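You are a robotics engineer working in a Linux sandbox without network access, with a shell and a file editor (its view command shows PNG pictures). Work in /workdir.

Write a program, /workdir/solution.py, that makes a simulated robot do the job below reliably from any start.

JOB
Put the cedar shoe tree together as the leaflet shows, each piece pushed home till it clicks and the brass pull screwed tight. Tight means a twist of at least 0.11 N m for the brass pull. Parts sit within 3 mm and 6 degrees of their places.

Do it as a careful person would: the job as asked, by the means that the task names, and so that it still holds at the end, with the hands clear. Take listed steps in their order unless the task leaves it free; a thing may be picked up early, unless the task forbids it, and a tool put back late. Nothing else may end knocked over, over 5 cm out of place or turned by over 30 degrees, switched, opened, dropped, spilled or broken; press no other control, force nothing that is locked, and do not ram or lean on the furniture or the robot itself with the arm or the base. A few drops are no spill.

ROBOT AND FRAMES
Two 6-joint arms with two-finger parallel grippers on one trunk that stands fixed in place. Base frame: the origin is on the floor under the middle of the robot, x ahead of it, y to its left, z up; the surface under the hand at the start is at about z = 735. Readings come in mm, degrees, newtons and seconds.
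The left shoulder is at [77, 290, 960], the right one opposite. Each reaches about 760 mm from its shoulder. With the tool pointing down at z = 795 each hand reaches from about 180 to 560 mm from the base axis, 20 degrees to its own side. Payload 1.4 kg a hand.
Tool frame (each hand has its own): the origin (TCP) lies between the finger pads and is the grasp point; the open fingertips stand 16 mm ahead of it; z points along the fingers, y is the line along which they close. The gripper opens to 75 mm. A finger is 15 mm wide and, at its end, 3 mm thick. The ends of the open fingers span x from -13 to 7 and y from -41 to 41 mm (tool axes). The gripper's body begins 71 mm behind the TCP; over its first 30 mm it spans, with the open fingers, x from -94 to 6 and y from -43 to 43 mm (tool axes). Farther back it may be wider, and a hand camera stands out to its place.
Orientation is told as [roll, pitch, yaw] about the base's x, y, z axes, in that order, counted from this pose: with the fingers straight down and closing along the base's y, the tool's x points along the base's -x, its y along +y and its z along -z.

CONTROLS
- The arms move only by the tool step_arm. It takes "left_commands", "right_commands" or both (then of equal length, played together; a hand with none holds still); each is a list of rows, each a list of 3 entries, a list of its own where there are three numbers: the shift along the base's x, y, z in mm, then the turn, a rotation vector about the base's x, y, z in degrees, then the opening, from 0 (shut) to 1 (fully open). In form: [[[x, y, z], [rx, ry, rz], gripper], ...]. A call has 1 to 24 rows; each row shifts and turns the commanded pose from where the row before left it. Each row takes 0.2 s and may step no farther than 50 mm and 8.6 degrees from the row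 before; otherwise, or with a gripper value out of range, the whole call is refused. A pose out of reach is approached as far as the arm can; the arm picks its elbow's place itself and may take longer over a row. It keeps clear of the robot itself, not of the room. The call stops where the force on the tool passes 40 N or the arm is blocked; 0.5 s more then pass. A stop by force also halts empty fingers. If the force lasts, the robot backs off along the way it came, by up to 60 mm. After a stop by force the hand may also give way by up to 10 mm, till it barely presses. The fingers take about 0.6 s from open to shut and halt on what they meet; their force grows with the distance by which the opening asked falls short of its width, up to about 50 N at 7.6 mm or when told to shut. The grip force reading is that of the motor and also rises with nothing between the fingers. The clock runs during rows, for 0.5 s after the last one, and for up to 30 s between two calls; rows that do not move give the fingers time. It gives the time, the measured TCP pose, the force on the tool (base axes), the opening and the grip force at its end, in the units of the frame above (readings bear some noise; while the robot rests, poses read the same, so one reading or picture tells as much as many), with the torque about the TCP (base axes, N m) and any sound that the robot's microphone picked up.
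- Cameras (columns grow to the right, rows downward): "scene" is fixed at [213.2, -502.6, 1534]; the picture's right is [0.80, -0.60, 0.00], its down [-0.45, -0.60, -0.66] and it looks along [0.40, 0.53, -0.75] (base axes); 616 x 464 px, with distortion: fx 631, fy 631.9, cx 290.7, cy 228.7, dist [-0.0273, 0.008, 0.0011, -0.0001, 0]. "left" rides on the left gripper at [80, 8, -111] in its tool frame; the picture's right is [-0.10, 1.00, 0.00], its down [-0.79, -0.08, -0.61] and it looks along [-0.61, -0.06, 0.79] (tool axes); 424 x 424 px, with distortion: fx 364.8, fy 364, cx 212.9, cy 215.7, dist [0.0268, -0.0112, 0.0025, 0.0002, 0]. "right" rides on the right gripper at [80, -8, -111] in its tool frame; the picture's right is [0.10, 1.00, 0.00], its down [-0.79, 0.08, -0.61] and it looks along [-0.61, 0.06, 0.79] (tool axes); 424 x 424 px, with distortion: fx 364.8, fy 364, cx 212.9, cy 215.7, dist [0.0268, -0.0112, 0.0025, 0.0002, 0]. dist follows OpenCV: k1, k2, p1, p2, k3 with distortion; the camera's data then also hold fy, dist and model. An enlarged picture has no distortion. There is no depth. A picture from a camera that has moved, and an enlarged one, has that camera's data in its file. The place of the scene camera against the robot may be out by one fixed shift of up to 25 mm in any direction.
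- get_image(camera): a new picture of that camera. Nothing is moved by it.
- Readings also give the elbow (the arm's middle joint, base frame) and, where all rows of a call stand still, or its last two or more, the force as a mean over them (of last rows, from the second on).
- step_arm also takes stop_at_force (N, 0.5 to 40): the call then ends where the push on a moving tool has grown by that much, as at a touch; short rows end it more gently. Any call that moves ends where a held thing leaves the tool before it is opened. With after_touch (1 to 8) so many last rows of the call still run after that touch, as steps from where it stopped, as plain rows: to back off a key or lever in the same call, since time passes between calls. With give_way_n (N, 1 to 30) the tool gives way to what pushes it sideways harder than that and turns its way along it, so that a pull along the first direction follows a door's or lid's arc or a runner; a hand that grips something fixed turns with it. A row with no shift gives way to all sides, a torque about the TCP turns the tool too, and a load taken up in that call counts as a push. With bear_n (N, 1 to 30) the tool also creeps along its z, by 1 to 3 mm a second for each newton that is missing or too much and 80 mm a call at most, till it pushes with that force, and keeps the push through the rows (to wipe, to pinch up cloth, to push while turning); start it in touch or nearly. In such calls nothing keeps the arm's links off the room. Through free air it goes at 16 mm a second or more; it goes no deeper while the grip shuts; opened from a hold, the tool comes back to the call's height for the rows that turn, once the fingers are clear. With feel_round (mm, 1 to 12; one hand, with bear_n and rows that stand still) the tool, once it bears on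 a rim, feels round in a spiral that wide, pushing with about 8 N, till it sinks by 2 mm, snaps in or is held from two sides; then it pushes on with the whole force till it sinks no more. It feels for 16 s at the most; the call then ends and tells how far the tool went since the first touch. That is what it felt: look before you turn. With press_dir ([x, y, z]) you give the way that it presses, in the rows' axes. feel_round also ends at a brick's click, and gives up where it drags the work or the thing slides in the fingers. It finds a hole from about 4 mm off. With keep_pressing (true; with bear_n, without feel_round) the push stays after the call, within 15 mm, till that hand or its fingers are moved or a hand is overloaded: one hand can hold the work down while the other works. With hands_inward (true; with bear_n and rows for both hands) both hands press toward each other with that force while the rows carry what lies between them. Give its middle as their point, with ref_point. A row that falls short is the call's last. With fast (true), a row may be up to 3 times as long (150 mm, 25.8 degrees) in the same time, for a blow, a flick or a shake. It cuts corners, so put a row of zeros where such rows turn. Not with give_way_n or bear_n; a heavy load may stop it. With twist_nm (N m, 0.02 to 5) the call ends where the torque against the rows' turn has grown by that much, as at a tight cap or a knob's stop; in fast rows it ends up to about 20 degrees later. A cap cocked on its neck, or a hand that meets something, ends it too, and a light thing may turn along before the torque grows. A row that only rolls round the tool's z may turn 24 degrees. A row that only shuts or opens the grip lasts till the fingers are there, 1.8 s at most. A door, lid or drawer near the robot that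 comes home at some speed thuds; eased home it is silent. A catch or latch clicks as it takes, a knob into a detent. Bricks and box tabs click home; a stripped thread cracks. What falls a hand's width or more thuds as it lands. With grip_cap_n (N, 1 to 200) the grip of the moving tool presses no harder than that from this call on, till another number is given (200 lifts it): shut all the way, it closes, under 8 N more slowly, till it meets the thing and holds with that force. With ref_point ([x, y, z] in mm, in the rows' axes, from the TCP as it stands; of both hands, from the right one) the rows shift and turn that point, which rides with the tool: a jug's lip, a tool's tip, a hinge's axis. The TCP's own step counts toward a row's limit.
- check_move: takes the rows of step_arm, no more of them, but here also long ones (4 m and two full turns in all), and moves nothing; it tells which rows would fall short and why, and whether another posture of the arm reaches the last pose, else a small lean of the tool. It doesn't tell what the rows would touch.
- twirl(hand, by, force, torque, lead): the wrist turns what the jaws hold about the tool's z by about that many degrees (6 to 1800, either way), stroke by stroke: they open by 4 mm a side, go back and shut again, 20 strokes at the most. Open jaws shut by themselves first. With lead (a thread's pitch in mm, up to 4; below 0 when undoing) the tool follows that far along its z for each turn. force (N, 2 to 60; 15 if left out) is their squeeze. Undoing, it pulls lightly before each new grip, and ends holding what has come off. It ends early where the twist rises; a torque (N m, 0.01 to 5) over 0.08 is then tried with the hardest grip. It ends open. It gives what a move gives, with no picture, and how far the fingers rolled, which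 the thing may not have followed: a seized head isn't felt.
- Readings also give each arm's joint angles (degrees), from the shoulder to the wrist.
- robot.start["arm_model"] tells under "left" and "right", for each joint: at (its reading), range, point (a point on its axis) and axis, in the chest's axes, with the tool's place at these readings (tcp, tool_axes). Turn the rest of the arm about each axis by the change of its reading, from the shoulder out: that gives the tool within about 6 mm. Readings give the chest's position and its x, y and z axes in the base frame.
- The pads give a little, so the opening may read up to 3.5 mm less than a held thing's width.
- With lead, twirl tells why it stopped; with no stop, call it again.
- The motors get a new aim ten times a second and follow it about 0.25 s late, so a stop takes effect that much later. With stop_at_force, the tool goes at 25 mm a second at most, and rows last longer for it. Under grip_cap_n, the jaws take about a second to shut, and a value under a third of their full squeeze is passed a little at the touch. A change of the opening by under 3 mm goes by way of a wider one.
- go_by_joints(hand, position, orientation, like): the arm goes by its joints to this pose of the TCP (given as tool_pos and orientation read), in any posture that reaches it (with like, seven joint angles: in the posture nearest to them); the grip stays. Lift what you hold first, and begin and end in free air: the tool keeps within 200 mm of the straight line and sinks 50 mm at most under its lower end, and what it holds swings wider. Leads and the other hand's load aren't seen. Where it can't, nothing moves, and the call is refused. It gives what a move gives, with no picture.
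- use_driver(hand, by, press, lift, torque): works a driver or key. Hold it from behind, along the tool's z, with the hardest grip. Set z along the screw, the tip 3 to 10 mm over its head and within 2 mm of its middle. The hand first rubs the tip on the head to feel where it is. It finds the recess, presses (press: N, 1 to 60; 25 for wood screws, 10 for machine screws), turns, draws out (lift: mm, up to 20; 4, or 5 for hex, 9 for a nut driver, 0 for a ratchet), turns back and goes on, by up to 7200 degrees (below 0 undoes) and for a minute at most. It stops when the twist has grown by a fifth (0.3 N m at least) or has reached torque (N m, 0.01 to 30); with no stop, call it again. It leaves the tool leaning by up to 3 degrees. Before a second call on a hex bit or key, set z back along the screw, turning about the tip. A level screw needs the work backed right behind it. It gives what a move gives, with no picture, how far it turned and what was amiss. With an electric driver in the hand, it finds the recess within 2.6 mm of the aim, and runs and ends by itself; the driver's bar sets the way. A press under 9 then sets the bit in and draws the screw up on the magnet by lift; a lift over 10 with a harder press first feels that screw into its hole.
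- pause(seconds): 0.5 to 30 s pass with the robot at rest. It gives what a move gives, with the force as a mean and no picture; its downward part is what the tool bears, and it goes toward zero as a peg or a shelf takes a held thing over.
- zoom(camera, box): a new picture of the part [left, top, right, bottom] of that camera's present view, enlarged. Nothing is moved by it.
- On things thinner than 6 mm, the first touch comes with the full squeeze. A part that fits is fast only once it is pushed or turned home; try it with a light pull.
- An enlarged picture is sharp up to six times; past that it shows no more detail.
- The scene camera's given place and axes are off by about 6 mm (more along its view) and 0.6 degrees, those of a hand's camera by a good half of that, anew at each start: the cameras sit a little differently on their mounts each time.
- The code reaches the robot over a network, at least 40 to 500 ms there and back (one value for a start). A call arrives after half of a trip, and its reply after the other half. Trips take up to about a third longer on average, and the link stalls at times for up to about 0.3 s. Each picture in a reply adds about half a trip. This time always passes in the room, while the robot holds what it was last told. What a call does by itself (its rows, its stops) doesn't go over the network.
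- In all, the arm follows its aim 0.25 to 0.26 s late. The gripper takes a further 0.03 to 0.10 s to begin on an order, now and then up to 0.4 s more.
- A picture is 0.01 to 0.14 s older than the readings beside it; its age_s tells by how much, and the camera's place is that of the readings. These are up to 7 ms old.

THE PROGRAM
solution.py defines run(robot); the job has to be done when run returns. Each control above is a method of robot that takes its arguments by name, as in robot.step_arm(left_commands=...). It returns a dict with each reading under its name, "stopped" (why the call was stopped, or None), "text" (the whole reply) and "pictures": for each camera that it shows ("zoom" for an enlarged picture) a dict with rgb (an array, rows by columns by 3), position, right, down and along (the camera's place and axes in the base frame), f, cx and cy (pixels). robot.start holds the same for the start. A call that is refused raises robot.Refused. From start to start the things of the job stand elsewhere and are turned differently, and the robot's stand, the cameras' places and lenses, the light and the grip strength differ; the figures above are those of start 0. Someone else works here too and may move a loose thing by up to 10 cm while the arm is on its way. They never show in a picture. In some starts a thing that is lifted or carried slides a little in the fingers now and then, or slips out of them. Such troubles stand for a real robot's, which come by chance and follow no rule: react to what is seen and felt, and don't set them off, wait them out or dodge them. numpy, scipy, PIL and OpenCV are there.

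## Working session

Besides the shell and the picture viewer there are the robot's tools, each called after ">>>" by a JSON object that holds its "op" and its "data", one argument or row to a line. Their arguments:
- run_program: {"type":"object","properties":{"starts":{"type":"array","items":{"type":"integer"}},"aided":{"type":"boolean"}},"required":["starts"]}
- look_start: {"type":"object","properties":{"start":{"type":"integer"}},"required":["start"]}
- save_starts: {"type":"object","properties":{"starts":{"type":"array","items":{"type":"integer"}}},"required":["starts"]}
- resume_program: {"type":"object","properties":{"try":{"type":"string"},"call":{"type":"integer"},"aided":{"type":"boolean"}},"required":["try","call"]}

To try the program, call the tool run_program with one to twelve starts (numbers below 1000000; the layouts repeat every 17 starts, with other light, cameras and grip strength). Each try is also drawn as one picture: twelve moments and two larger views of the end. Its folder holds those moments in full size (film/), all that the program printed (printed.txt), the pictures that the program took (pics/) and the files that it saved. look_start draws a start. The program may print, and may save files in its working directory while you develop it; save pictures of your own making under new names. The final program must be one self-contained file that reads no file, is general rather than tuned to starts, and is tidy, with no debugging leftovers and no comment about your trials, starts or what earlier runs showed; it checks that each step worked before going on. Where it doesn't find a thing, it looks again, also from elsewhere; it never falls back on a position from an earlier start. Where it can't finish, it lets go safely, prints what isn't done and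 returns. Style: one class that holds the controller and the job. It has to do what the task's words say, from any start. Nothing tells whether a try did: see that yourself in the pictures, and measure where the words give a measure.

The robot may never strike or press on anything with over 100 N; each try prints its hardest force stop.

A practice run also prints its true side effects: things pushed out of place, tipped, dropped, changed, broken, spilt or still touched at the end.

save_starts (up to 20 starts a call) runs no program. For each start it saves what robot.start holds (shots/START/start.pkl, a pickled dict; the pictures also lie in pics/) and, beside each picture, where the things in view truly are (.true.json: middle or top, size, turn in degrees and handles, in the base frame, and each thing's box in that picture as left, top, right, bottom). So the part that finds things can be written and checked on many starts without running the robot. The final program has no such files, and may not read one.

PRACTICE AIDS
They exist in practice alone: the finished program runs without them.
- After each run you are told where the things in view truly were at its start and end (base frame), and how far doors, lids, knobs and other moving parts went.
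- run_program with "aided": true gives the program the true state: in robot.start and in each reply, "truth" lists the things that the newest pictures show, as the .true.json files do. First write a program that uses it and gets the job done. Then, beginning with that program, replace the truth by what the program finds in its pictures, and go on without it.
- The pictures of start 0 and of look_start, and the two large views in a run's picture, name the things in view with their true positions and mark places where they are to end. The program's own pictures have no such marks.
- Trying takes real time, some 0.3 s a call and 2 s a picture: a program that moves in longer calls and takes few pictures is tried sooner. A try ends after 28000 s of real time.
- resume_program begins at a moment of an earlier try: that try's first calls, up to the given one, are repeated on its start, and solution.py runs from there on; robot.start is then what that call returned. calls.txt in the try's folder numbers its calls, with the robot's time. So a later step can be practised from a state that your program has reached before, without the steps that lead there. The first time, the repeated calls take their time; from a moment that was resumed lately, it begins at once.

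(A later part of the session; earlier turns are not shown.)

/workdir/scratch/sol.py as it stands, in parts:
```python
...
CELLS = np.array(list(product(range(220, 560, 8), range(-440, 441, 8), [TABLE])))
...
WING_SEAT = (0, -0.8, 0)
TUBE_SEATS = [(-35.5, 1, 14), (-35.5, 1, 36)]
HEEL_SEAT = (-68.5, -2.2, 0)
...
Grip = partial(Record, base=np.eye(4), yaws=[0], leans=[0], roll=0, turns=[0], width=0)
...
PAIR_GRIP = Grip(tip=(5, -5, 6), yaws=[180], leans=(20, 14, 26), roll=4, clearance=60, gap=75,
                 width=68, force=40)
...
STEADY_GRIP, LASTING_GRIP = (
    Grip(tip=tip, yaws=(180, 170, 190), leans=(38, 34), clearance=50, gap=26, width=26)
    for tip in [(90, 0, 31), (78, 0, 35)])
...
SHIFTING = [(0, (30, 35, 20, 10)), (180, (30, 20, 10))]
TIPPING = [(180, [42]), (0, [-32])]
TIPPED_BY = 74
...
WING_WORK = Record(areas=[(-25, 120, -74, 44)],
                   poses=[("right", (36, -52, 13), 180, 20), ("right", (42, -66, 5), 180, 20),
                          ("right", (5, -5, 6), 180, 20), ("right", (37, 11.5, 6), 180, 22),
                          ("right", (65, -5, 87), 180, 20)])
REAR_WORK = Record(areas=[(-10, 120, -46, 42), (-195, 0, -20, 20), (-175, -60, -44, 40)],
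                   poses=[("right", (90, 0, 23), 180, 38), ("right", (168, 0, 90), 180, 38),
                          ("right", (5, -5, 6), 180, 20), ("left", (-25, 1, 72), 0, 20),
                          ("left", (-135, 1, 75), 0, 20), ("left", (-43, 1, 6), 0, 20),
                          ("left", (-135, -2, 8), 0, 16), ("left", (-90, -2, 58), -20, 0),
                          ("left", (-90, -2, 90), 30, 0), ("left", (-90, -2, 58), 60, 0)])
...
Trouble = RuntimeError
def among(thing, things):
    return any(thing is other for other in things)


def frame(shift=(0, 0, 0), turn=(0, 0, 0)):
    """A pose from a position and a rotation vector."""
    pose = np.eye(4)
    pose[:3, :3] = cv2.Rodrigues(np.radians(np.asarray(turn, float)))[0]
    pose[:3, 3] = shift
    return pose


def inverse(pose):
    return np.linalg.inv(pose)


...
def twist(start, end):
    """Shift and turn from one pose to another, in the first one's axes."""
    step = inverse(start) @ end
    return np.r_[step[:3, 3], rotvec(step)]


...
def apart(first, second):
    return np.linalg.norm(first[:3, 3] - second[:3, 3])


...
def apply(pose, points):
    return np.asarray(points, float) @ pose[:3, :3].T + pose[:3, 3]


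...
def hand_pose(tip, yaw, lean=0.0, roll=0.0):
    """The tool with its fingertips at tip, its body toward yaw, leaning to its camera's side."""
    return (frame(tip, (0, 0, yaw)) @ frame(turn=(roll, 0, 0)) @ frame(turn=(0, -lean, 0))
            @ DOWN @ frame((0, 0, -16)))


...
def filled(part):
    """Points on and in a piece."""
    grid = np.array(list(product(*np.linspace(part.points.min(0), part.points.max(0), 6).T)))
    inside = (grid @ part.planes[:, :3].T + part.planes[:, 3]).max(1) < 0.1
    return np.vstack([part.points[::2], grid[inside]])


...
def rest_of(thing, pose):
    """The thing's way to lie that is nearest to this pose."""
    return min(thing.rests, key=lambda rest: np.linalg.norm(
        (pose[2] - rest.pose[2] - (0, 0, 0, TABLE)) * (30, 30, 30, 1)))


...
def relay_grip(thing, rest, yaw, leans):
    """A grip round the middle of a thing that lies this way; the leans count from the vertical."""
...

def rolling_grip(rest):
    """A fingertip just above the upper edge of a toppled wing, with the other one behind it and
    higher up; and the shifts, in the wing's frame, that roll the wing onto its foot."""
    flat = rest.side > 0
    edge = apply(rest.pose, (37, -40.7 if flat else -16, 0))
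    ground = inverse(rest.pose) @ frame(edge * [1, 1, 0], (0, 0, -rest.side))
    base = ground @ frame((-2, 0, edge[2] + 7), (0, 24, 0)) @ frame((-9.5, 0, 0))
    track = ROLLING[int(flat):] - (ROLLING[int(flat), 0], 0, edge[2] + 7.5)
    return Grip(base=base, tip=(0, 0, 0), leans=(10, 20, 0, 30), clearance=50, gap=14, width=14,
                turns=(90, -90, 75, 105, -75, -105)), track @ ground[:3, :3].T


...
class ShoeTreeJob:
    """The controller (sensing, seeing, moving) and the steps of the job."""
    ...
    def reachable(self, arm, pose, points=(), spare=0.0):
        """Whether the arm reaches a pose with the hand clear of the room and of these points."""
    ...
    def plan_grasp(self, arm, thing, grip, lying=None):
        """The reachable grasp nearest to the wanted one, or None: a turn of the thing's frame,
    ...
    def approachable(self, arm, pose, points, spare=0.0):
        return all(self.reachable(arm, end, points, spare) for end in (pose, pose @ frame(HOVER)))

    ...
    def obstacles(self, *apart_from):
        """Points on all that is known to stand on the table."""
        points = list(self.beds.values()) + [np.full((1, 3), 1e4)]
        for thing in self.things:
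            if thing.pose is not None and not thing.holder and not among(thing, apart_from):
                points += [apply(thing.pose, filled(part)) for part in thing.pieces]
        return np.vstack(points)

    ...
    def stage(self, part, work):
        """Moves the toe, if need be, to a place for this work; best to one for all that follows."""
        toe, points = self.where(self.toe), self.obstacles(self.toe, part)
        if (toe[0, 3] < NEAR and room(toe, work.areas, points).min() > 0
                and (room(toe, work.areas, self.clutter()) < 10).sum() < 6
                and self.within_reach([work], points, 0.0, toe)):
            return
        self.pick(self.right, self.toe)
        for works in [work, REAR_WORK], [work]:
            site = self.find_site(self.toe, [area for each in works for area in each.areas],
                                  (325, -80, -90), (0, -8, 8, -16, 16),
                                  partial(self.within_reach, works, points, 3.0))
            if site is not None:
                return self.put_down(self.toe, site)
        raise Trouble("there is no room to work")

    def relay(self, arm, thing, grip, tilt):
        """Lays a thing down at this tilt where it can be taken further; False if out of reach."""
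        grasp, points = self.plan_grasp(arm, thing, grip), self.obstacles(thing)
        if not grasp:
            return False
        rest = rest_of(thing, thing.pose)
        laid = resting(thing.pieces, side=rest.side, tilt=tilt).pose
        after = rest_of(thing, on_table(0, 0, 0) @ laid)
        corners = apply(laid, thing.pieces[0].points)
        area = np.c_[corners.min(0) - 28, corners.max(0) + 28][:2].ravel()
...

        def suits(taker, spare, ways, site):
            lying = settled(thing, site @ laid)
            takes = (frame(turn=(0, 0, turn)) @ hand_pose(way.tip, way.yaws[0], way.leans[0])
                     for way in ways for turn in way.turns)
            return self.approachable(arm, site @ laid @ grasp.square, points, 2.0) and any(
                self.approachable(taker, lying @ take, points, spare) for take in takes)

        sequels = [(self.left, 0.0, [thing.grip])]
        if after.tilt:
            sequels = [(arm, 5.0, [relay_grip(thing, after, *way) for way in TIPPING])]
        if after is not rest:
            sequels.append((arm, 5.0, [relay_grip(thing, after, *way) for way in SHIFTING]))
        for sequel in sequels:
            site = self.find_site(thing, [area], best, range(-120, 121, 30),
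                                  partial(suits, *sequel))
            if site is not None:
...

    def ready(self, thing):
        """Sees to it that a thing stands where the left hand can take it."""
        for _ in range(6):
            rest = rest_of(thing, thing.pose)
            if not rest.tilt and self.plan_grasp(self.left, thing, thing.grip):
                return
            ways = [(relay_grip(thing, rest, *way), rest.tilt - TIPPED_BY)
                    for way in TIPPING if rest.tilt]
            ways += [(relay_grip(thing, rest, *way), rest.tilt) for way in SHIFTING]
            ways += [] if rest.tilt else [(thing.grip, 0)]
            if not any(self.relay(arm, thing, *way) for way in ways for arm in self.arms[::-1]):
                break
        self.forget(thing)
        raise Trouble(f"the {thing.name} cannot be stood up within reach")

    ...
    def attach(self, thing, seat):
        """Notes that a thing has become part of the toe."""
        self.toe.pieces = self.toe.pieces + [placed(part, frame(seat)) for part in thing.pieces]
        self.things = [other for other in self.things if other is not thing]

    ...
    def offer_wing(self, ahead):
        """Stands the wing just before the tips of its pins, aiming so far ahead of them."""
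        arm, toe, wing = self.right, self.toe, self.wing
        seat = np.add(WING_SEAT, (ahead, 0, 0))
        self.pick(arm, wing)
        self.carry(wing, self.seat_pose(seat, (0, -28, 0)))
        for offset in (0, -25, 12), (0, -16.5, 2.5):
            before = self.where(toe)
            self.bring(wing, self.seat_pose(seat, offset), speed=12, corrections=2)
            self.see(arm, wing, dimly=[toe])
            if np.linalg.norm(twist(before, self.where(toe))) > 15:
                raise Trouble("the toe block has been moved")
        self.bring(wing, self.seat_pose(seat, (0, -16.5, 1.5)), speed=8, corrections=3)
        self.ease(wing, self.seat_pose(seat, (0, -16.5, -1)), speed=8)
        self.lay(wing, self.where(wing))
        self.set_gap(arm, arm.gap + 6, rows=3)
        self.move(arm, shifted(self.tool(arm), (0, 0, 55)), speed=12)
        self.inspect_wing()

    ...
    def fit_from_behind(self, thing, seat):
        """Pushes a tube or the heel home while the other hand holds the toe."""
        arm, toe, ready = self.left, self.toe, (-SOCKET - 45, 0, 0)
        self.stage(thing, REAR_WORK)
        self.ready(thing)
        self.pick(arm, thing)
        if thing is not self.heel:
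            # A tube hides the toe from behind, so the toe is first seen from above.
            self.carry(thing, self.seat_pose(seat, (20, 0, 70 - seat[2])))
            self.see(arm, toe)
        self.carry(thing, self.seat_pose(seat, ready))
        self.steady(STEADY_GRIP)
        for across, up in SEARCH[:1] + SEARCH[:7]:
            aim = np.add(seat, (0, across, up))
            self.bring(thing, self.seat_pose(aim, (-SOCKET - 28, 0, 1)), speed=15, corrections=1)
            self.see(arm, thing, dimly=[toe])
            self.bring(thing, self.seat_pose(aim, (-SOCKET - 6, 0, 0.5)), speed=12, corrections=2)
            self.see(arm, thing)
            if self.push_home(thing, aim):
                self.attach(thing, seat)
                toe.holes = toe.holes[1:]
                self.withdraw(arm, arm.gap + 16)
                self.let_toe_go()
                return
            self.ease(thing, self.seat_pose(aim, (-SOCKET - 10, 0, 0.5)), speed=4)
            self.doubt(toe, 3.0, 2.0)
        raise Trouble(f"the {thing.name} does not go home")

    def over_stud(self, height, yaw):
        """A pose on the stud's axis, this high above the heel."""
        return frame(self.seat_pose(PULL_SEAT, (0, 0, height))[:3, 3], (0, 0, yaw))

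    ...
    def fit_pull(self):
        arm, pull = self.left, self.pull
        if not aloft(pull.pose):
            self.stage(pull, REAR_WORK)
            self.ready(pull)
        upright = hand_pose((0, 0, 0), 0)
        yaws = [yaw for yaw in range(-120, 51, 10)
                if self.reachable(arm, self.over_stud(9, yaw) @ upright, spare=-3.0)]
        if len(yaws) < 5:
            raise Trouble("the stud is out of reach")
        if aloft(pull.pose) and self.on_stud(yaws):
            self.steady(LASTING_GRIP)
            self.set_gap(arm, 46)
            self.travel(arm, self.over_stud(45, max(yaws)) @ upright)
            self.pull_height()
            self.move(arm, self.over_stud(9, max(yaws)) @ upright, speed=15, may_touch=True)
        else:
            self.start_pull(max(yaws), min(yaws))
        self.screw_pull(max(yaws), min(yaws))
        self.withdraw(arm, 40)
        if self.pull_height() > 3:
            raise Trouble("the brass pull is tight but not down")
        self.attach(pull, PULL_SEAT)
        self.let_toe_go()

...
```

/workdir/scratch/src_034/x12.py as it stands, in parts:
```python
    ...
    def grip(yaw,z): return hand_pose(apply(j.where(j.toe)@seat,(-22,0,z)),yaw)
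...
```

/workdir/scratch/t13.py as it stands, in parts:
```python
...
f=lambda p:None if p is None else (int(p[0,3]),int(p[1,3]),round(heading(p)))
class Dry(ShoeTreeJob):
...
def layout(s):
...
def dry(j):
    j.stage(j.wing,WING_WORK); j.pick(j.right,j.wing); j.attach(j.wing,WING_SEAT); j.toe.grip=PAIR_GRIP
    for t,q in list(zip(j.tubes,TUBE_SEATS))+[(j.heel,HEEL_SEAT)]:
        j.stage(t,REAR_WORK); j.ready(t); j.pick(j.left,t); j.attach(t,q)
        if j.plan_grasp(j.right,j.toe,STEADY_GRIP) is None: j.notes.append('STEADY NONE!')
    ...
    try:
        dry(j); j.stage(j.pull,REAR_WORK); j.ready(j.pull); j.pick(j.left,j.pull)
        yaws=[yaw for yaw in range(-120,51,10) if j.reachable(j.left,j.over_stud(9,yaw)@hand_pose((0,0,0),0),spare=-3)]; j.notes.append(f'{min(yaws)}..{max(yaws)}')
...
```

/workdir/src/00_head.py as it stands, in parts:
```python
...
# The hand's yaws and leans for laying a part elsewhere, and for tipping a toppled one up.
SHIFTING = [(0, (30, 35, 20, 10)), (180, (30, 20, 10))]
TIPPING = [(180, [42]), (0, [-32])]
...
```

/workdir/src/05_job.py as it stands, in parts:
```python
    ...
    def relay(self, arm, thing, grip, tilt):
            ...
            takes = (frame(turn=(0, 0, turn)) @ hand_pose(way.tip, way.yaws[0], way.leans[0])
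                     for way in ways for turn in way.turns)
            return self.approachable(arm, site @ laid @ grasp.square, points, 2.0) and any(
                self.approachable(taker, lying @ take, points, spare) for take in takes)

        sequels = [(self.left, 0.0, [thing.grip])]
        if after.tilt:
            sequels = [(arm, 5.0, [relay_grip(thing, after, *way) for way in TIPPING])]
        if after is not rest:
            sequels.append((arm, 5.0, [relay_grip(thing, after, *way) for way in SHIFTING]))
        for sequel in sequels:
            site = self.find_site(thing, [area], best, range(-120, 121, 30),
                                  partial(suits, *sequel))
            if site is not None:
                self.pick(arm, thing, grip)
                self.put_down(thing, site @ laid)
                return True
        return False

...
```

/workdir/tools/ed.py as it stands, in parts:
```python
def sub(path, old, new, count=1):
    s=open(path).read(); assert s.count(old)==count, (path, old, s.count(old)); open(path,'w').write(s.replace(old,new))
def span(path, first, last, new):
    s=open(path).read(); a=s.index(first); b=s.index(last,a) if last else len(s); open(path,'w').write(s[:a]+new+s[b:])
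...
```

View /workdir/scratch/a.png

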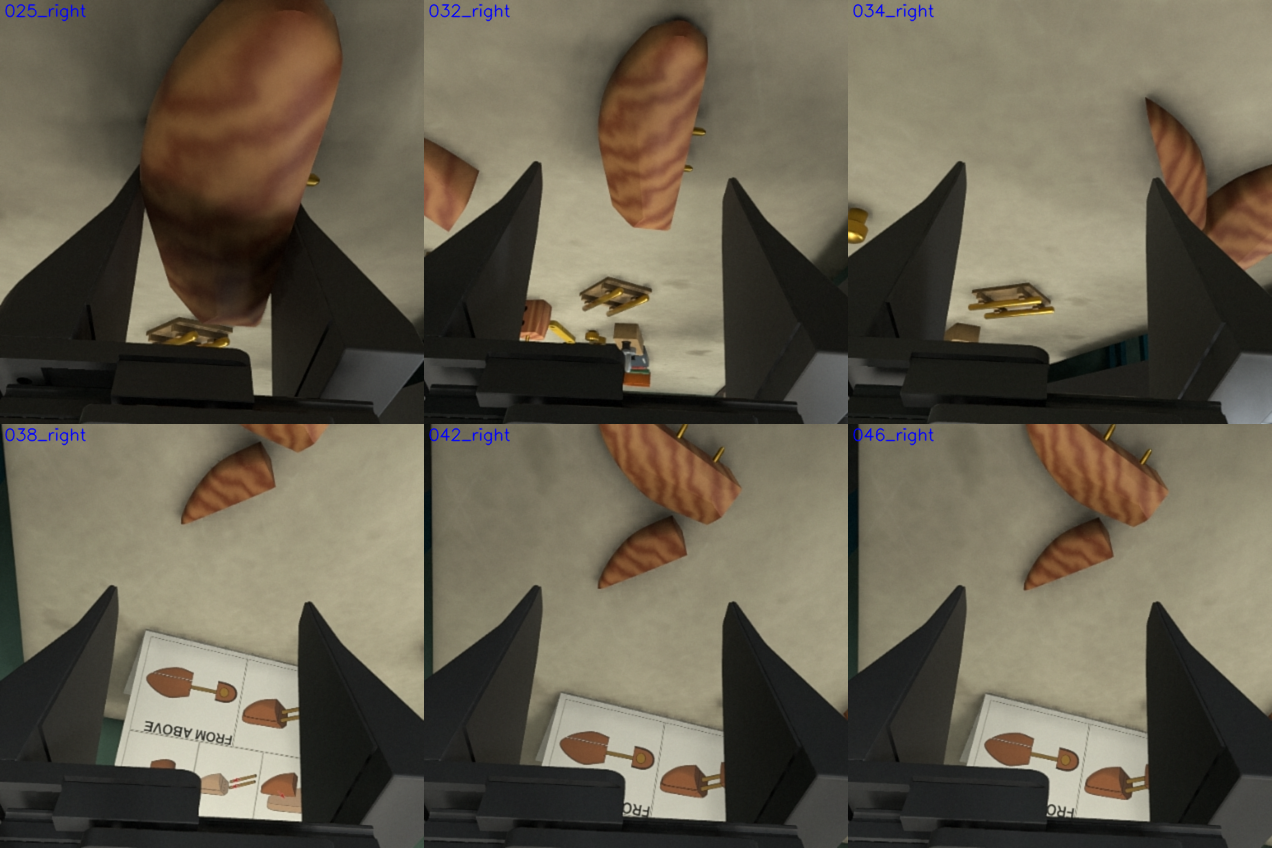

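```bash
cd /workdir && python - <<'EOF'
import sys
sys.path.insert(0,'tools')
from ed import *
sub(P, '''def rolling_grip(rest):''', '''def backhand(grip):
    """The same grip with the hand turned round."""
    return Grip(**dict(vars(grip), yaws=np.subtract(grip.yaws, 180)))


def rolling_grip(rest):''')
sub(J, '''    def relay(self, arm, thing, grip, tilt):
''', '''    def relay(self, arm, taker, thing, grip, tilt):
''')
sub(J, '''        def suits(taker, spare, ways, site):''', '''        def suits(next_arm, spare, ways, site):''')
sub(J, '''self.approachable(taker, lying @ take, points, spare)''', '''self.approachable(next_arm, lying @ take, points, spare)''')
sub(J, '''        sequels = [(self.left, 0.0, [thing.grip])]''', '''        sequels = [(taker, 0.0, [thing.grip])]''')
span(J, '''    def ready(self, thing):''', None, '''    def ready(self, taker, thing):
        """Sees to it that a thing stands where this arm can take it."""
        for _ in range(6):
            rest = rest_of(thing, thing.pose)
            if not rest.tilt and self.plan_grasp(taker, thing, thing.grip):
                return
            ways = [(relay_grip(thing, rest, *way), rest.tilt - TIPPED_BY)
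                    for way in TIPPING if rest.tilt]
            ways += [(relay_grip(thing, rest, *way), rest.tilt) for way in SHIFTING]
            if among(thing, (self.toe, self.wing)):
                ways = [(backhand(thing.grip), 0)]  # their sides taper above the foot
            ways += [] if rest.tilt else [(thing.grip, 0)]
            if not any(self.relay(arm, taker, thing, *way)
                       for way in ways for arm in self.arms[::-1]):
                break
        self.forget(thing)
        raise Trouble(f"the {thing.name} cannot be stood up within reach")
''')
sub(J, '''        self.pick(self.right, self.toe)
''', '''        self.ready(self.right, self.toe)
        self.pick(self.right, self.toe)
''')
sub(S, '''        self.ready(thing)
''', '''        self.ready(arm, thing)
''')
sub(S, '''            self.ready(pull)
''', '''            self.ready(arm, pull)
''')
sub(S, '''        self.pick(arm, wing)
''', '''        self.ready(arm, wing)
        self.pick(arm, wing)
''')
EOF
sed -i 's/j.ready(t)/j.ready(j.left,t)/; s/j.ready(j.pull)/j.ready(j.left,j.pull)/; s/j.stage(j.wing,WING_WORK); j.pick/j.stage(j.wing,WING_WORK); j.ready(j.right,j.wing); j.pick/' scratch/t13.py
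grep -n "ready(\|relay(" src/dev.py src/xf.py scratch/xdrop*.py; nproc
cat > scratch/mc.py <<'EOF'
"""dry planning under random moves: mc.py first count"""
__import__('sys').path.insert(0,'tools'); __import__('sys').path.insert(0,'scratch')
from t13 import *
from multiprocessing import Pool
class Moved(Dry):
    def forget(s,thing): pass
    def bump(s,thing):
        if thing.name!=s.victim or s.done: return
        s.count+=1
        if s.count<s.when: return
        s.done=True; other=np.vstack([s.obstacles(thing),CELLS[s.surveyed]]); tree=KDTree(other[:,:2])
        for _ in range(200):
            a,d,t=s.rng.uniform(0,6.283),s.rng.uniform(50,100),s.rng.uniform(-25,25)
            c=apply(thing.pose,thing.middle)*[1,1,0]
            pose=frame(c+(d*np.cos(a),d*np.sin(a),0),(0,0,t))@frame(-c)@thing.pose
            pts=np.vstack([apply(pose,filled(p)) for p in thing.pieces])
            if tree.query(pts[:,:2])[0].min()>8 and pts[:,0].max()<685 and pts[:,0].min()>240:
                thing.pose=pose; s.notes.append(f'MOVED {thing.name}{f(pose)}'); return
    def pick(s,arm,thing,grip=None):
        s.bump(thing)
        if s.plan_grasp(arm,thing,grip or thing.grip) is None: raise Trouble(thing.name+' out of reach')
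        Dry.pick(s,arm,thing,grip)
    def need(s,grip):
        s.bump(s.toe)
        if s.plan_grasp(s.right,s.toe,grip) is None: raise Trouble(f'toe grip {grip.tip} out of reach')
def one(seed):
    s=seed%17; j=layout(s); j.__class__=Moved; j.rng=rng=np.random.default_rng(seed); j.done=False; j.count=0
    j.victim=rng.choice(['toe block','toe block','toe block','side wing','side wing','heel block','brass pull']); j.when=rng.choice([1,1,2,3,4,5,6]) if j.victim=='toe block' else 1
    for a in j.arms: a.offsets=rng.normal(0,[1,1.5,1.5,2,2,2])
    def wing():
        if not j.onpins:
            j.stage(j.wing,WING_WORK); j.ready(j.right,j.wing); j.pick(j.right,j.wing); j.onpins=True
            j.wing.pose=j.toe.pose@frame(WING_SEAT); j.things=[t for t in j.things if t is not j.wing]
        j.attach(j.wing,WING_SEAT); j.toe.grip=PAIR_GRIP; j.need(PAIR_GRIP)
    def rear(t,q):
        j.stage(t,REAR_WORK); j.ready(j.left,t); j.pick(j.left,t); before=j.toe.pose.copy(); j.need(STEADY_GRIP)
        if apart(before,j.toe.pose)>30: raise Trouble('toe moved')
        j.attach(t,q)
    def pull():
        j.stage(j.pull,REAR_WORK); j.ready(j.left,j.pull)
        yaws=[yaw for yaw in range(-120,51,10) if j.reachable(j.left,j.over_stud(9,yaw)@hand_pose((0,0,0),0),spare=-3)]
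        if len(yaws)<5: raise Trouble('stud')
        j.pick(j.left,j.pull); before=j.toe.pose.copy(); j.need(LASTING_GRIP)
        if apart(before,j.toe.pose)>30: raise Trouble('toe moved')
    j.onpins=False; t0=time.time(); ok=True
    for step in [wing]+[partial(rear,t,q) for t,q in list(zip(j.tubes,TUBE_SEATS))+[(j.heel,HEEL_SEAT)]]+[pull]:
        for k in range(3):
            try: step(); break
            except Trouble as e: j.notes.append('!'+str(e))
        else: ok=False; break
    return ok,f'{"ok  " if ok else "FAIL"} {seed} L{s} '+' '.join(j.notes)+f' {time.time()-t0:.0f}s'
if __name__=='__main__':
    a,n=map(int,sys.argv[1:3])
    with Pool() as p: R=p.map(one,range(a,a+n),1)
    for ok,t in R: print(t)
    print(sum(r[0] for r in R),'of',len(R))
EOF
export OMP_NUM_THREADS=1 OPENBLAS_NUM_THREADS=1; time timeout 550 python scratch/mc.py 0 68 > scratch/mc0.txt; grep -v "^ok" scratch/mc0.txt
```

```text
2
FAIL 0 L0 r:toe (296,-80,-90) r:side l:first l:second MOVED heel block(621, 114, -133) !heel block out of reach !the heel block cannot be stood up within reach !the heel block cannot be stood up within reach 4s
67 of 68
real	0m56.029s
user	1m49.525s
sys	0m0.216s
```

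```bash
cd /workdir && export OMP_NUM_THREADS=1 OPENBLAS_NUM_THREADS=1; time timeout 570 python scratch/mc.py 68 500 > scratch/mc1.txt; grep -v "^ok" scratch/mc1.txt | cut -c1-260; grep -c MISS scratch/mc1.txt; grep "^ok.*out of reach" scratch/mc1.txt | cut -c1-220 | head -40
```

```text
FAIL 265 L10 r:toe (328,160,-90) r:side l:first l:second MOVED heel block(499, 164, -142) !heel block out of reach !the heel block cannot be stood up within reach !the heel block cannot be stood up within reach 19s
FAIL 290 L1 r:toe (328,180,-90) r:side MOVED toe block(351, 266, -113) !toe grip (5, -5, 6) out of reach !toe grip (5, -5, 6) out of reach !toe grip (5, -5, 6) out of reach 1s
FAIL 304 L15 r:toe (328,180,-90) r:side l:first l:second MOVED heel block(620, 139, -135) !heel block out of reach !the heel block cannot be stood up within reach !the heel block cannot be stood up within reach 4s
FAIL 306 L0 r:toe (296,-80,-90) r:side l:first l:second MOVED heel block(595, 144, -133) !heel block out of reach !the heel block cannot be stood up within reach !the heel block cannot be stood up within reach 14s
FAIL 432 L7 r:toe[7,0,-3] MISS7 (304,-80,-90) r:side[5,0,17] l:first l:second MOVED heel block(395, 201, -139) !heel block out of reach !the heel block cannot be stood up within reach !the heel block cannot be stood up within reach 14s
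FAIL 457 L15 r:toe (328,180,-90) r:side MOVED toe block(343, 274, -100) !toe grip (5, -5, 6) out of reach !toe grip (5, -5, 6) out of reach !toe grip (5, -5, 6) out of reach 0s
FAIL 550 L6 r:toe (320,-120,-90) r:side[4,0,11] l:first l:second[-2,0,-6] l:heel MOVED brass pull(643, 20, 15) !brass pull out of reach !the brass pull cannot be stood up within reach !the brass pull cannot be stood up within reach 2s
493 of 500
131
ok   75 L7 r:toe[7,0,-3] MISS8 (312,-100,-90) MOVED side wing(533, -77, -28) !side wing out of reach r:side (424,-260,-88) r:side l:first l:second l:heel[-1,0,-6] r:brass (400,120,20) l:brass 4s
ok   76 L8 r:toe[4,0,-1] MISS8 (328,-80,-90) MOVED side wing(557, -215, -49) !side wing out of reach r:side (392,80,-49) r:side l:first[-19,0,7] l:second[-11,0,4] l:heel[-8,0,2] r:brass (432,0,20) l:brass 4s
ok   97 L12 r:toe (312,-80,-90) r:side l:first l:second MOVED toe block(312, -134, -68) !toe grip (90, 0, 31) out of reach r:toe (312,-80,-90) l:second l:heel r:brass (392,80,40) l:brass 2s
ok   110 L8 r:toe[4,0,-1] MISS8 (328,-80,-90) MOVED side wing(461, -282, -61) !side wing out of reach r:side (400,-260,-91) r:side l:first[-19,0,7] l:second[-11,0,4] l:heel[-8,0,2] r:brass (432,0,20) l:brass 4s
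ok   134 L15 r:toe (328,180,-90) r:side l:first l:second MOVED heel block(503, 201, -152) !heel block out of reach l:heel (432,60,-122) l:heel r:brass (448,60,20) l:brass 2s
ok   190 L3 r:toe[4,0,-1] (304,-100,-90) r:side l:first MOVED toe block(310, -170, -87) !toe grip (90, 0, 31) out of reach r:toe (304,-100,-90) l:first l:second l:heel r:brass (400,-20,70) l:brass 2s
ok   210 L6 r:toe (320,-120,-90) r:side[4,0,11] l:first[-2,0,-6] l:second[-2,0,-6] l:heel MOVED toe block(290, -174, -78) !toe grip (90, 0, 31) out of reach r:toe (312,-120,-90) l:heel r:brass (416,-20,20) l:brass 2s
ok   229 L8 r:toe[4,0,-1] MISS7 (328,-80,-90) MOVED side wing(551, -243, -55) !side wing out of reach r:side (384,60,-55) r:side l:first[-19,0,7] l:second[-11,0,4] l:heel[-8,0,2] r:brass (432,0,20) l:brass 4s
ok   242 L4 r:toe (328,-80,-90) r:side l:first[-8,0,3] l:second MOVED heel block(473, 199, -150) !heel block out of reach l:heel (400,80,-120) l:heel r:brass (400,80,20) l:brass 2s
ok   259 L4 r:toe (328,-80,-90) r:side l:first[-8,0,3] l:second MOVED toe block(356, -152, -79) !toe grip (90, 0, 31) out of reach r:toe (328,-80,-90) l:second l:heel[-2,0,-6] r:brass (400,80,20) l:brass 2s
ok   263 L8 r:toe[4,0,-1] MISS7 (328,-80,-90) r:side[2,0,6] l:first[-19,0,7] l:second[-11,0,4] MOVED heel block(575, -54, -138) !heel block out of reach r:heel (400,0,-138) l:heel r:brass (432,0,20) l:brass 3s
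ok   314 L8 r:toe[4,0,-1] MISS7 (328,-80,-90) MOVED side wing(523, -303, -48) !side wing out of reach r:side (392,80,-48) r:side l:first[-19,0,7] l:second[-11,0,4] l:heel[-8,0,2] r:brass (432,0,20) l:brass 3s
ok   327 L4 r:toe (328,-80,-90) r:side l:first[-8,0,3] l:second MOVED toe block(348, -157, -69) !toe grip (90, 0, 31) out of reach r:toe (328,-80,-90) l:second l:heel[-2,0,-6] r:brass (400,80,20) l:brass 2s
ok   330 L7 r:toe[7,0,-3] MISS8 (312,-100,-90) MOVED side wing(386, -168, -34) !side wing out of reach r:side (400,-280,-94) r:side l:first l:second l:heel[-2,0,-6] r:brass (400,120,20) l:brass 3s
ok   347 L7 r:toe[7,0,-3] MISS7 (312,-100,-90) MOVED side wing(569, -165, -33) !side wing out of reach r:side (448,-120,-63) r:side l:first l:second l:heel r:brass (400,120,20) l:brass 3s
ok   353 L13 r:toe (328,-80,-90) r:side[4,0,11] l:first[-8,0,3] l:second l:heel MOVED toe block(346, -111, -68) !toe grip (90, 0, 31) out of reach r:toe (328,-80,-90) l:heel r:brass (408,60,20) l:brass 2s
ok   370 L13 r:toe (328,-80,-90) r:side[4,0,11] l:first[-8,0,3] l:second l:heel MOVED toe block(358, -131, -66) !toe grip (90, 0, 31) out of reach r:toe (328,-80,-90) l:heel r:brass (408,60,20) l:brass 2s
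ok   376 L2 r:toe (328,-80,-90) r:side l:first[-4,0,1] MOVED toe block(344, -146, -66) !toe grip (90, 0, 31) out of reach r:toe (328,-80,-90) l:first[-4,0,1] l:second l:heel r:brass (416,20,20) l:brass 2s
ok   380 L6 r:toe (320,-140,-98) MOVED side wing(447, -196, -45) !side wing out of reach r:side (400,0,-45) r:side l:first[-2,0,-6] l:second[-2,0,-6] l:heel r:brass (416,0,20) l:brass 3s
ok   394 L3 r:toe[4,0,-1] MISS3 (304,-100,-90) r:side l:first l:second l:heel MOVED toe block(288, -182, -85) !toe grip (90, 0, 31) out of reach r:toe (312,-120,-90) l:heel r:brass (408,0,10) l:brass 1s
ok   405 L14 r:toe (296,-80,-90) r:side l:first l:second l:heel r:brass (400,140,20) l:brass MOVED toe block(336, -140, -72) !toe grip (78, 0, 35) out of reach r:toe (296,-80,-90) l:brass 1s
ok   406 L15 r:toe (328,180,-90) r:side l:first l:second MOVED heel block(468, 158, -149) !heel block out of reach l:heel (432,60,-119) l:heel r:brass (448,60,20) l:brass 2s
ok   449 L7 r:toe[7,0,-3] MISS8 (312,-100,-90) r:side[3,0,12] l:first l:second MOVED heel block(512, 86, -149) !heel block out of reach l:heel (336,180,-119) l:heel r:brass (400,120,20) l:brass 6s
ok   465 L6 r:toe (320,-140,-98) r:side[1,0,6] l:first[-2,0,-6] l:second[-2,0,-6] l:heel r:brass (416,0,20) l:brass MOVED toe block(348, -180, -77) !toe grip (78, 0, 35) out of reach r:toe (288,-100,-90) l:brass 3s
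ok   473 L14 r:toe (296,-80,-90) r:side l:first l:second l:heel MOVED toe block(305, -169, -111) !toe grip (90, 0, 31) out of reach r:toe (296,-80,-90) l:heel r:brass (400,140,20) l:brass 1s
ok   500 L7 r:toe[7,0,-3] MISS6 (312,-100,-90) MOVED side wing(412, -162, -34) !side wing out of reach r:side (448,-120,-64) r:side l:first l:second l:heel[-2,0,-6] r:brass (400,120,20) l:brass 3s
ok   526 L16 r:toe (320,160,-90) MOVED side wing(465, -261, -44) !side wing out of reach r:side (400,-160,-74) r:side l:first l:second l:heel r:brass (424,100,-10) l:brass 2s
ok   536 L9 r:toe (304,40,-90) r:side l:first l:second l:heel MOVED brass pull(309, -177, -6) !brass pull out of reach r:brass (400,-60,74) l:brass 1s
ok   567 L6 r:toe (320,-120,-90) r:side[4,0,11] l:first l:second MOVED toe block(357, -182, -77) !toe grip (90, 0, 31) out of reach r:toe (320,-120,-90) l:second l:heel r:brass (416,0,20) l:brass 2s
real	7m2.997s
user	13m58.571s
sys	0m0.418s
```

```bash
cd /workdir && cat > scratch/t21.py <<'EOF'
__import__('sys').path.insert(0,'tools'); __import__('sys').path.insert(0,'scratch')
from mc import *
import mc
orig=ShoeTreeJob.relay
def relay(s,arm,taker,thing,grip,tilt):
    g=s.plan_grasp(arm,thing,grip); t0=time.time(); r=orig(s,arm,taker,thing,grip,tilt)
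    if s.done: print('   ',arm.name,thing.name,grip.yaws[0],'grasp',g and np.round(twist(g.square,inverse(g.turn)@g.pose)[3:]).tolist(),r,round(time.time()-t0,1))
    return r
Moved.relay=relay
for seed in map(int,sys.argv[1:]): print(one(seed)[1][:150])
EOF
OMP_NUM_THREADS=1 python scratch/t21.py 0 265 304 306 432 550 | awk '!seen[substr($0,1,48)]++ || /^(ok|FAIL)/ {print} /^(ok|FAIL)/{delete seen}'
```

```text
    right heel block 0 grasp None False 0.0
    left heel block 0 grasp None False 0.0
    right heel block 180 grasp None False 0.0
    left heel block 180 grasp None False 0.0
    right heel block 0 grasp None False 0.7
    left heel block 0 grasp None False 0.5
FAIL 0 L0 r:toe (296,-80,-90) r:side l:first l:second MOVED heel block(621, 114, -133) !heel block out of reach !the heel block cannot be stood up wit
    right heel block 0 grasp None False 0.0
    left heel block 0 grasp None False 0.0
    right heel block 180 grasp None False 0.0
    left heel block 180 grasp [0.0, -0.0, -0.0] False 8.6
    right heel block 0 grasp None False 0.6
    left heel block 0 grasp None False 0.4
FAIL 265 L10 r:toe (328,160,-90) r:side l:first l:second MOVED heel block(499, 164, -142) !heel block out of reach !the heel block cannot be stood up 
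    right heel block 0 grasp None False 0.0
    left heel block 0 grasp None False 0.0
    right heel block 180 grasp None False 0.0
    left heel block 180 grasp None False 0.0
    right heel block 0 grasp None False 0.8
    left heel block 0 grasp None False 0.5
FAIL 304 L15 r:toe (328,180,-90) r:side l:first l:second MOVED heel block(620, 139, -135) !heel block out of reach !the heel block cannot be stood up 
    right heel block 0 grasp None False 0.0
    left heel block 0 grasp None False 0.0
    right heel block 180 grasp None False 0.0
    left heel block 180 grasp [0.0, -0.0, -0.0] False 6.1
    right heel block 0 grasp None False 0.7
    left heel block 0 grasp None False 0.5
FAIL 306 L0 r:toe (296,-80,-90) r:side l:first l:second MOVED heel block(595, 144, -133) !heel block out of reach !the heel block cannot be stood up w
    right heel block 0 grasp None False 0.0
    left heel block 0 grasp None False 0.0
    right heel block 180 grasp None False 0.0
    left heel block 180 grasp [0.0, -0.0, -0.0] False 5.9
    right heel block 0 grasp None False 0.8
    left heel block 0 grasp None False 0.4
    right heel block 0 grasp None False 0.6
    left heel block 0 grasp None False 0.3
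FAIL 432 L7 r:toe[7,0,-3] MISS7 (304,-80,-90) r:side[5,0,17] l:first l:second MOVED heel block(395, 201, -139) !heel block out of reach !the heel bloc
    right brass pull 0 grasp None False 0.1
    left brass pull 0 grasp None False 0.1
    right brass pull 180 grasp None False 0.1
    left brass pull 180 grasp None False 0.1
    right brass pull 0 grasp None False 0.0
    left brass pull 0 grasp None False 0.0
FAIL 550 L6 r:toe (320,-120,-90) r:side[4,0,11] l:first l:second[-2,0,-6] l:heel MOVED brass pull(643, 20, 15) !brass pull out of reach !the brass pul
```

```bash
cd /workdir && cp src/05_job.py scratch/05_job.bak && cp src/00_head.py scratch/00_head.bak && python - <<'EOF'
import sys
sys.path.insert(0,'tools')
from ed import *
sub(J, '''        if after is not rest:
            sequels.append((arm, 5.0, [relay_grip(thing, after, *way) for way in SHIFTING]))
''', '''        if after is not rest:
            sequels.append((arm, 5.0, [relay_grip(thing, after, *way) for way in SHIFTING]))
        elif not after.tilt:
            sequels.append((taker, -8.0, [thing.grip]))  # a skewed grip makes up for this much
''')
sub(H, '''SHIFTING = [(0, (30, 35, 20, 10)), (180, (30, 20, 10))]''', '''SHIFTING = [(0, (30, 35, 20, 10)), (180, (30, 20, 10)), (0, [42])]''')
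EOF
OMP_NUM_THREADS=1 python scratch/t21.py 0 265 304 306 432 550 | awk '!seen[substr($0,1,48)]++ || /^(ok|FAIL)/ {print} /^(ok|FAIL)/{delete seen}' | grep -v "grasp None"
```

```text
FAIL 0 L0 r:toe (296,-80,-90) r:side l:first l:second MOVED heel block(621, 114, -133) !heel block out of reach !the heel block cannot be stood up wit
    left heel block 180 grasp [0.0, -0.0, -0.0] True 8.4
    right brass pull 0 grasp [-0.0, 0.0, 0.0] True 0.4
ok   265 L10 r:toe (328,160,-90) r:side l:first l:second MOVED heel block(499, 164, -142) !heel block out of reach l:heel (432,20,-142) l:heel[-1,0,-6
FAIL 304 L15 r:toe (328,180,-90) r:side l:first l:second MOVED heel block(620, 139, -135) !heel block out of reach !the heel block cannot be stood up 
    left heel block 180 grasp [0.0, -0.0, -0.0] True 8.2
ok   306 L0 r:toe (296,-80,-90) r:side l:first l:second MOVED heel block(595, 144, -133) !heel block out of reach l:heel (336,120,-133) l:heel[-1,0,-6
    left heel block 180 grasp [0.0, -0.0, -0.0] True 5.2
    right brass pull 0 grasp [-0.0, 0.0, 0.0] True 0.4
ok   432 L7 r:toe[7,0,-3] MISS7 (304,-80,-90) r:side[5,0,17] l:first l:second MOVED heel block(395, 201, -139) !heel block out of reach l:heel (344,12
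    right brass pull 0 grasp [0.0, 0.0, -0.0] True 0.4
ok   550 L6 r:toe (320,-120,-90) r:side[4,0,11] l:first l:second[-2,0,-6] l:heel MOVED brass pull(643, 20, 15) !brass pull out of reach r:brass (408,0
```

```bash
cd /workdir && for r in runs/060_start14[34589] runs/059_start127; do echo $r $(ls $r/pics/*.png | wc -l); ls $r/pics/*.png | xargs -n1 basename | sed 's/.png//; s/_left/l/; s/_right/r/' | tr '\n' ' '; echo; done
```

```text
runs/060_start143 88
000l 000r 000_scene 004r 007l 011r 015r 016r 019r 027r 030r 033r 043r 046r 048r 053r 056r 061r 065r 076r 081r 083r 087r 089r 091r 114r 118l 120l 127l 129l 130l 133l 135r 137r 144l 146l 167l 169l 173l 176l 177l 179l 181r 183r 189l 193l 212l 214l 221l 223l 225r 227r 236l 238l 260r 262r 268r 272r 274r 279r 282l 285l 287l 290r 292l 295l 298l 304l 307l 309r 311r 320l 322l 327l 332l 339l 347l 355l 362l 370l 378l 387l 394l 403l 410l 418l 425l 437l 
runs/060_start144 100
000l 000r 000_scene 004r 007l 011r 015r 018r 026r 032r 035r 042r 045r 047r 054r 057r 061r 065r 075r 080r 082r 086r 088r 091r 105r 109l 112l 119l 123l 124l 127l 129r 132r 138l 141l 153l 155l 166l 168l 181l 184l 196l 199l 211l 215l 226l 228l 239l 243l 264l 266l 272l 274l 275l 277l 279r 282r 288l 292l 313l 315l 321l 325l 327r 329r 337l 342l 353l 357l 370l 373l 394r 397r 403r 407r 409r 414r 419l 421l 427l 429l 431r 433r 441l 443l 446l 450l 459l 465l 472l 479l 486l 493l 500l 506l 512l 519l 525l 532l 545l 
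runs/060_start145 85
000l 000r 000_scene 004r 007l 011r 014r 017r 019r 026r 029r 032r 037r 048r 053r 056r 059r 062r 064r 081r 083r 086r 093r 096r 098r 104r 108l 111l 117l 120l 121l 123l 125r 128r 137l 139l 160l 162l 168l 171l 172l 174l 176r 178r 186l 191l 202l 205l 223l 225l 231l 233l 236r 238r 244l 247l 269r 272r 276r 286r 288r 295r 299l 301l 307l 309l 312r 314r 322l 325l 328l 334l 342l 349l 357l 364l 372l 381l 387l 396l 403l 411l 419l 427l 439l 
runs/060_start148 83
000l 000r 000_scene 004r 007l 013r 016r 023r 026r 028r 034r 037r 039r 046r 049r 053r 057r 064r 069r 072r 075r 078r 080r 096r 100l 102l 109l 113l 114l 116l 119r 121r 129l 133l 146l 149l 168l 171l 177l 180l 181l 183l 185r 187r 195l 199l 221l 223l 227l 230l 232r 234r 239l 243l 259r 261r 267r 270r 272r 277r 282l 284l 290l 292l 295r 297r 305l 308l 311l 316l 325l 331l 339l 346l 354l 362l 369l 376l 382l 390l 396l 404l 414l 
runs/060_start149 81
000l 000r 000_scene 004r 007l 011r 013r 021r 024r 026r 032r 035r 037r 044r 047r 051r 054r 061r 066r 069r 072r 075r 077r 098r 102l 104l 112l 114l 115l 118l 120r 122r 129l 133l 157l 159l 166l 170l 171l 174l 176r 178r 187l 189l 209l 211l 216l 218l 220r 222r 231l 235l 255r 257r 262r 265r 267r 272r 275l 278l 284l 286l 288r 290r 299l 301l 304l 310l 317l 325l 333l 340l 349l 357l 365l 373l 380l 388l 395l 403l 416l 
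runs/059_start127 82
000l 000r 000_scene 004r 007l 011r 015r 018r 025r 031r 034r 042r 045r 047r 055r 058r 062r 066r 076r 081r 083r 087r 089r 091r 104r 108l 111l 121l 126l 127l 129l 132r 134r 143l 145l 165l 167l 174l 176l 177l 179l 182r 184r 191l 195l 216l 218l 223l 228l 230r 232r 239l 242l 267r 269r 275r 279r 281r 286r 290l 293l 299l 301l 303r 305r 314l 317l 320l 326l 332l 340l 347l 355l 362l 369l 377l 384l 392l 399l 406l 413l 426l 
```

View /workdir/runs/060_start144/film.png

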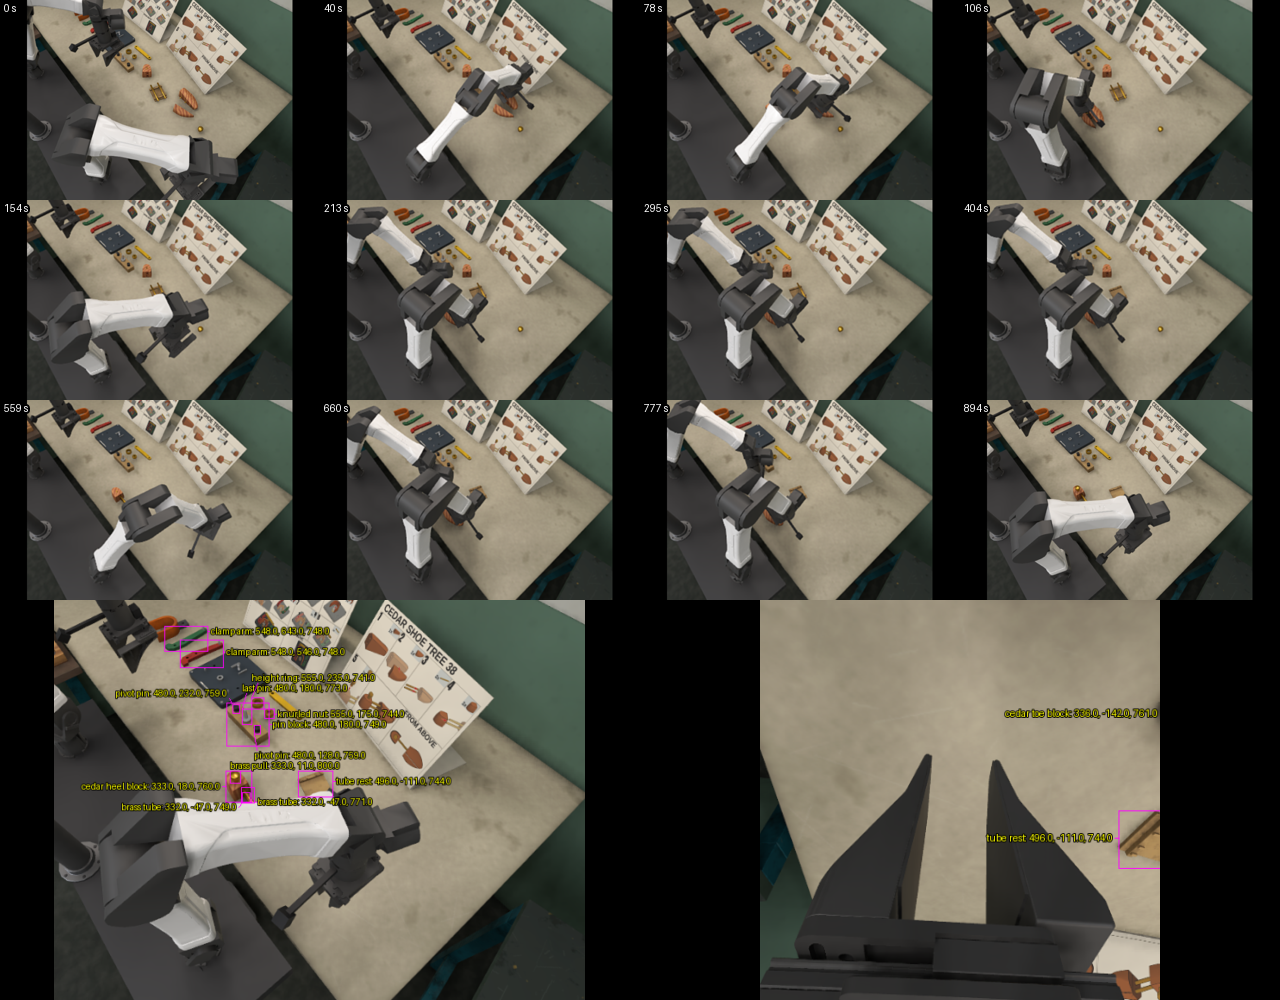

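```bash
cd /workdir && python - <<'EOF'
import cv2,numpy as np
names='123_left 124_left 127_left 138_left 141_left 155_left 199_left 228_left 243_left 288_left 292_left 342_left'.split()
ims=[]
for n in names:
    im=cv2.imread(f'runs/060_start144/pics/{n}.png'); cv2.putText(im,n,(4,16),0,.55,(255,0,0),1,cv2.LINE_AA); ims.append(im)
cv2.imwrite('scratch/a.png',np.vstack([np.hstack(ims[i:i+4]) for i in range(0,12,4)]))
EOF
```

```text
(no output)
```

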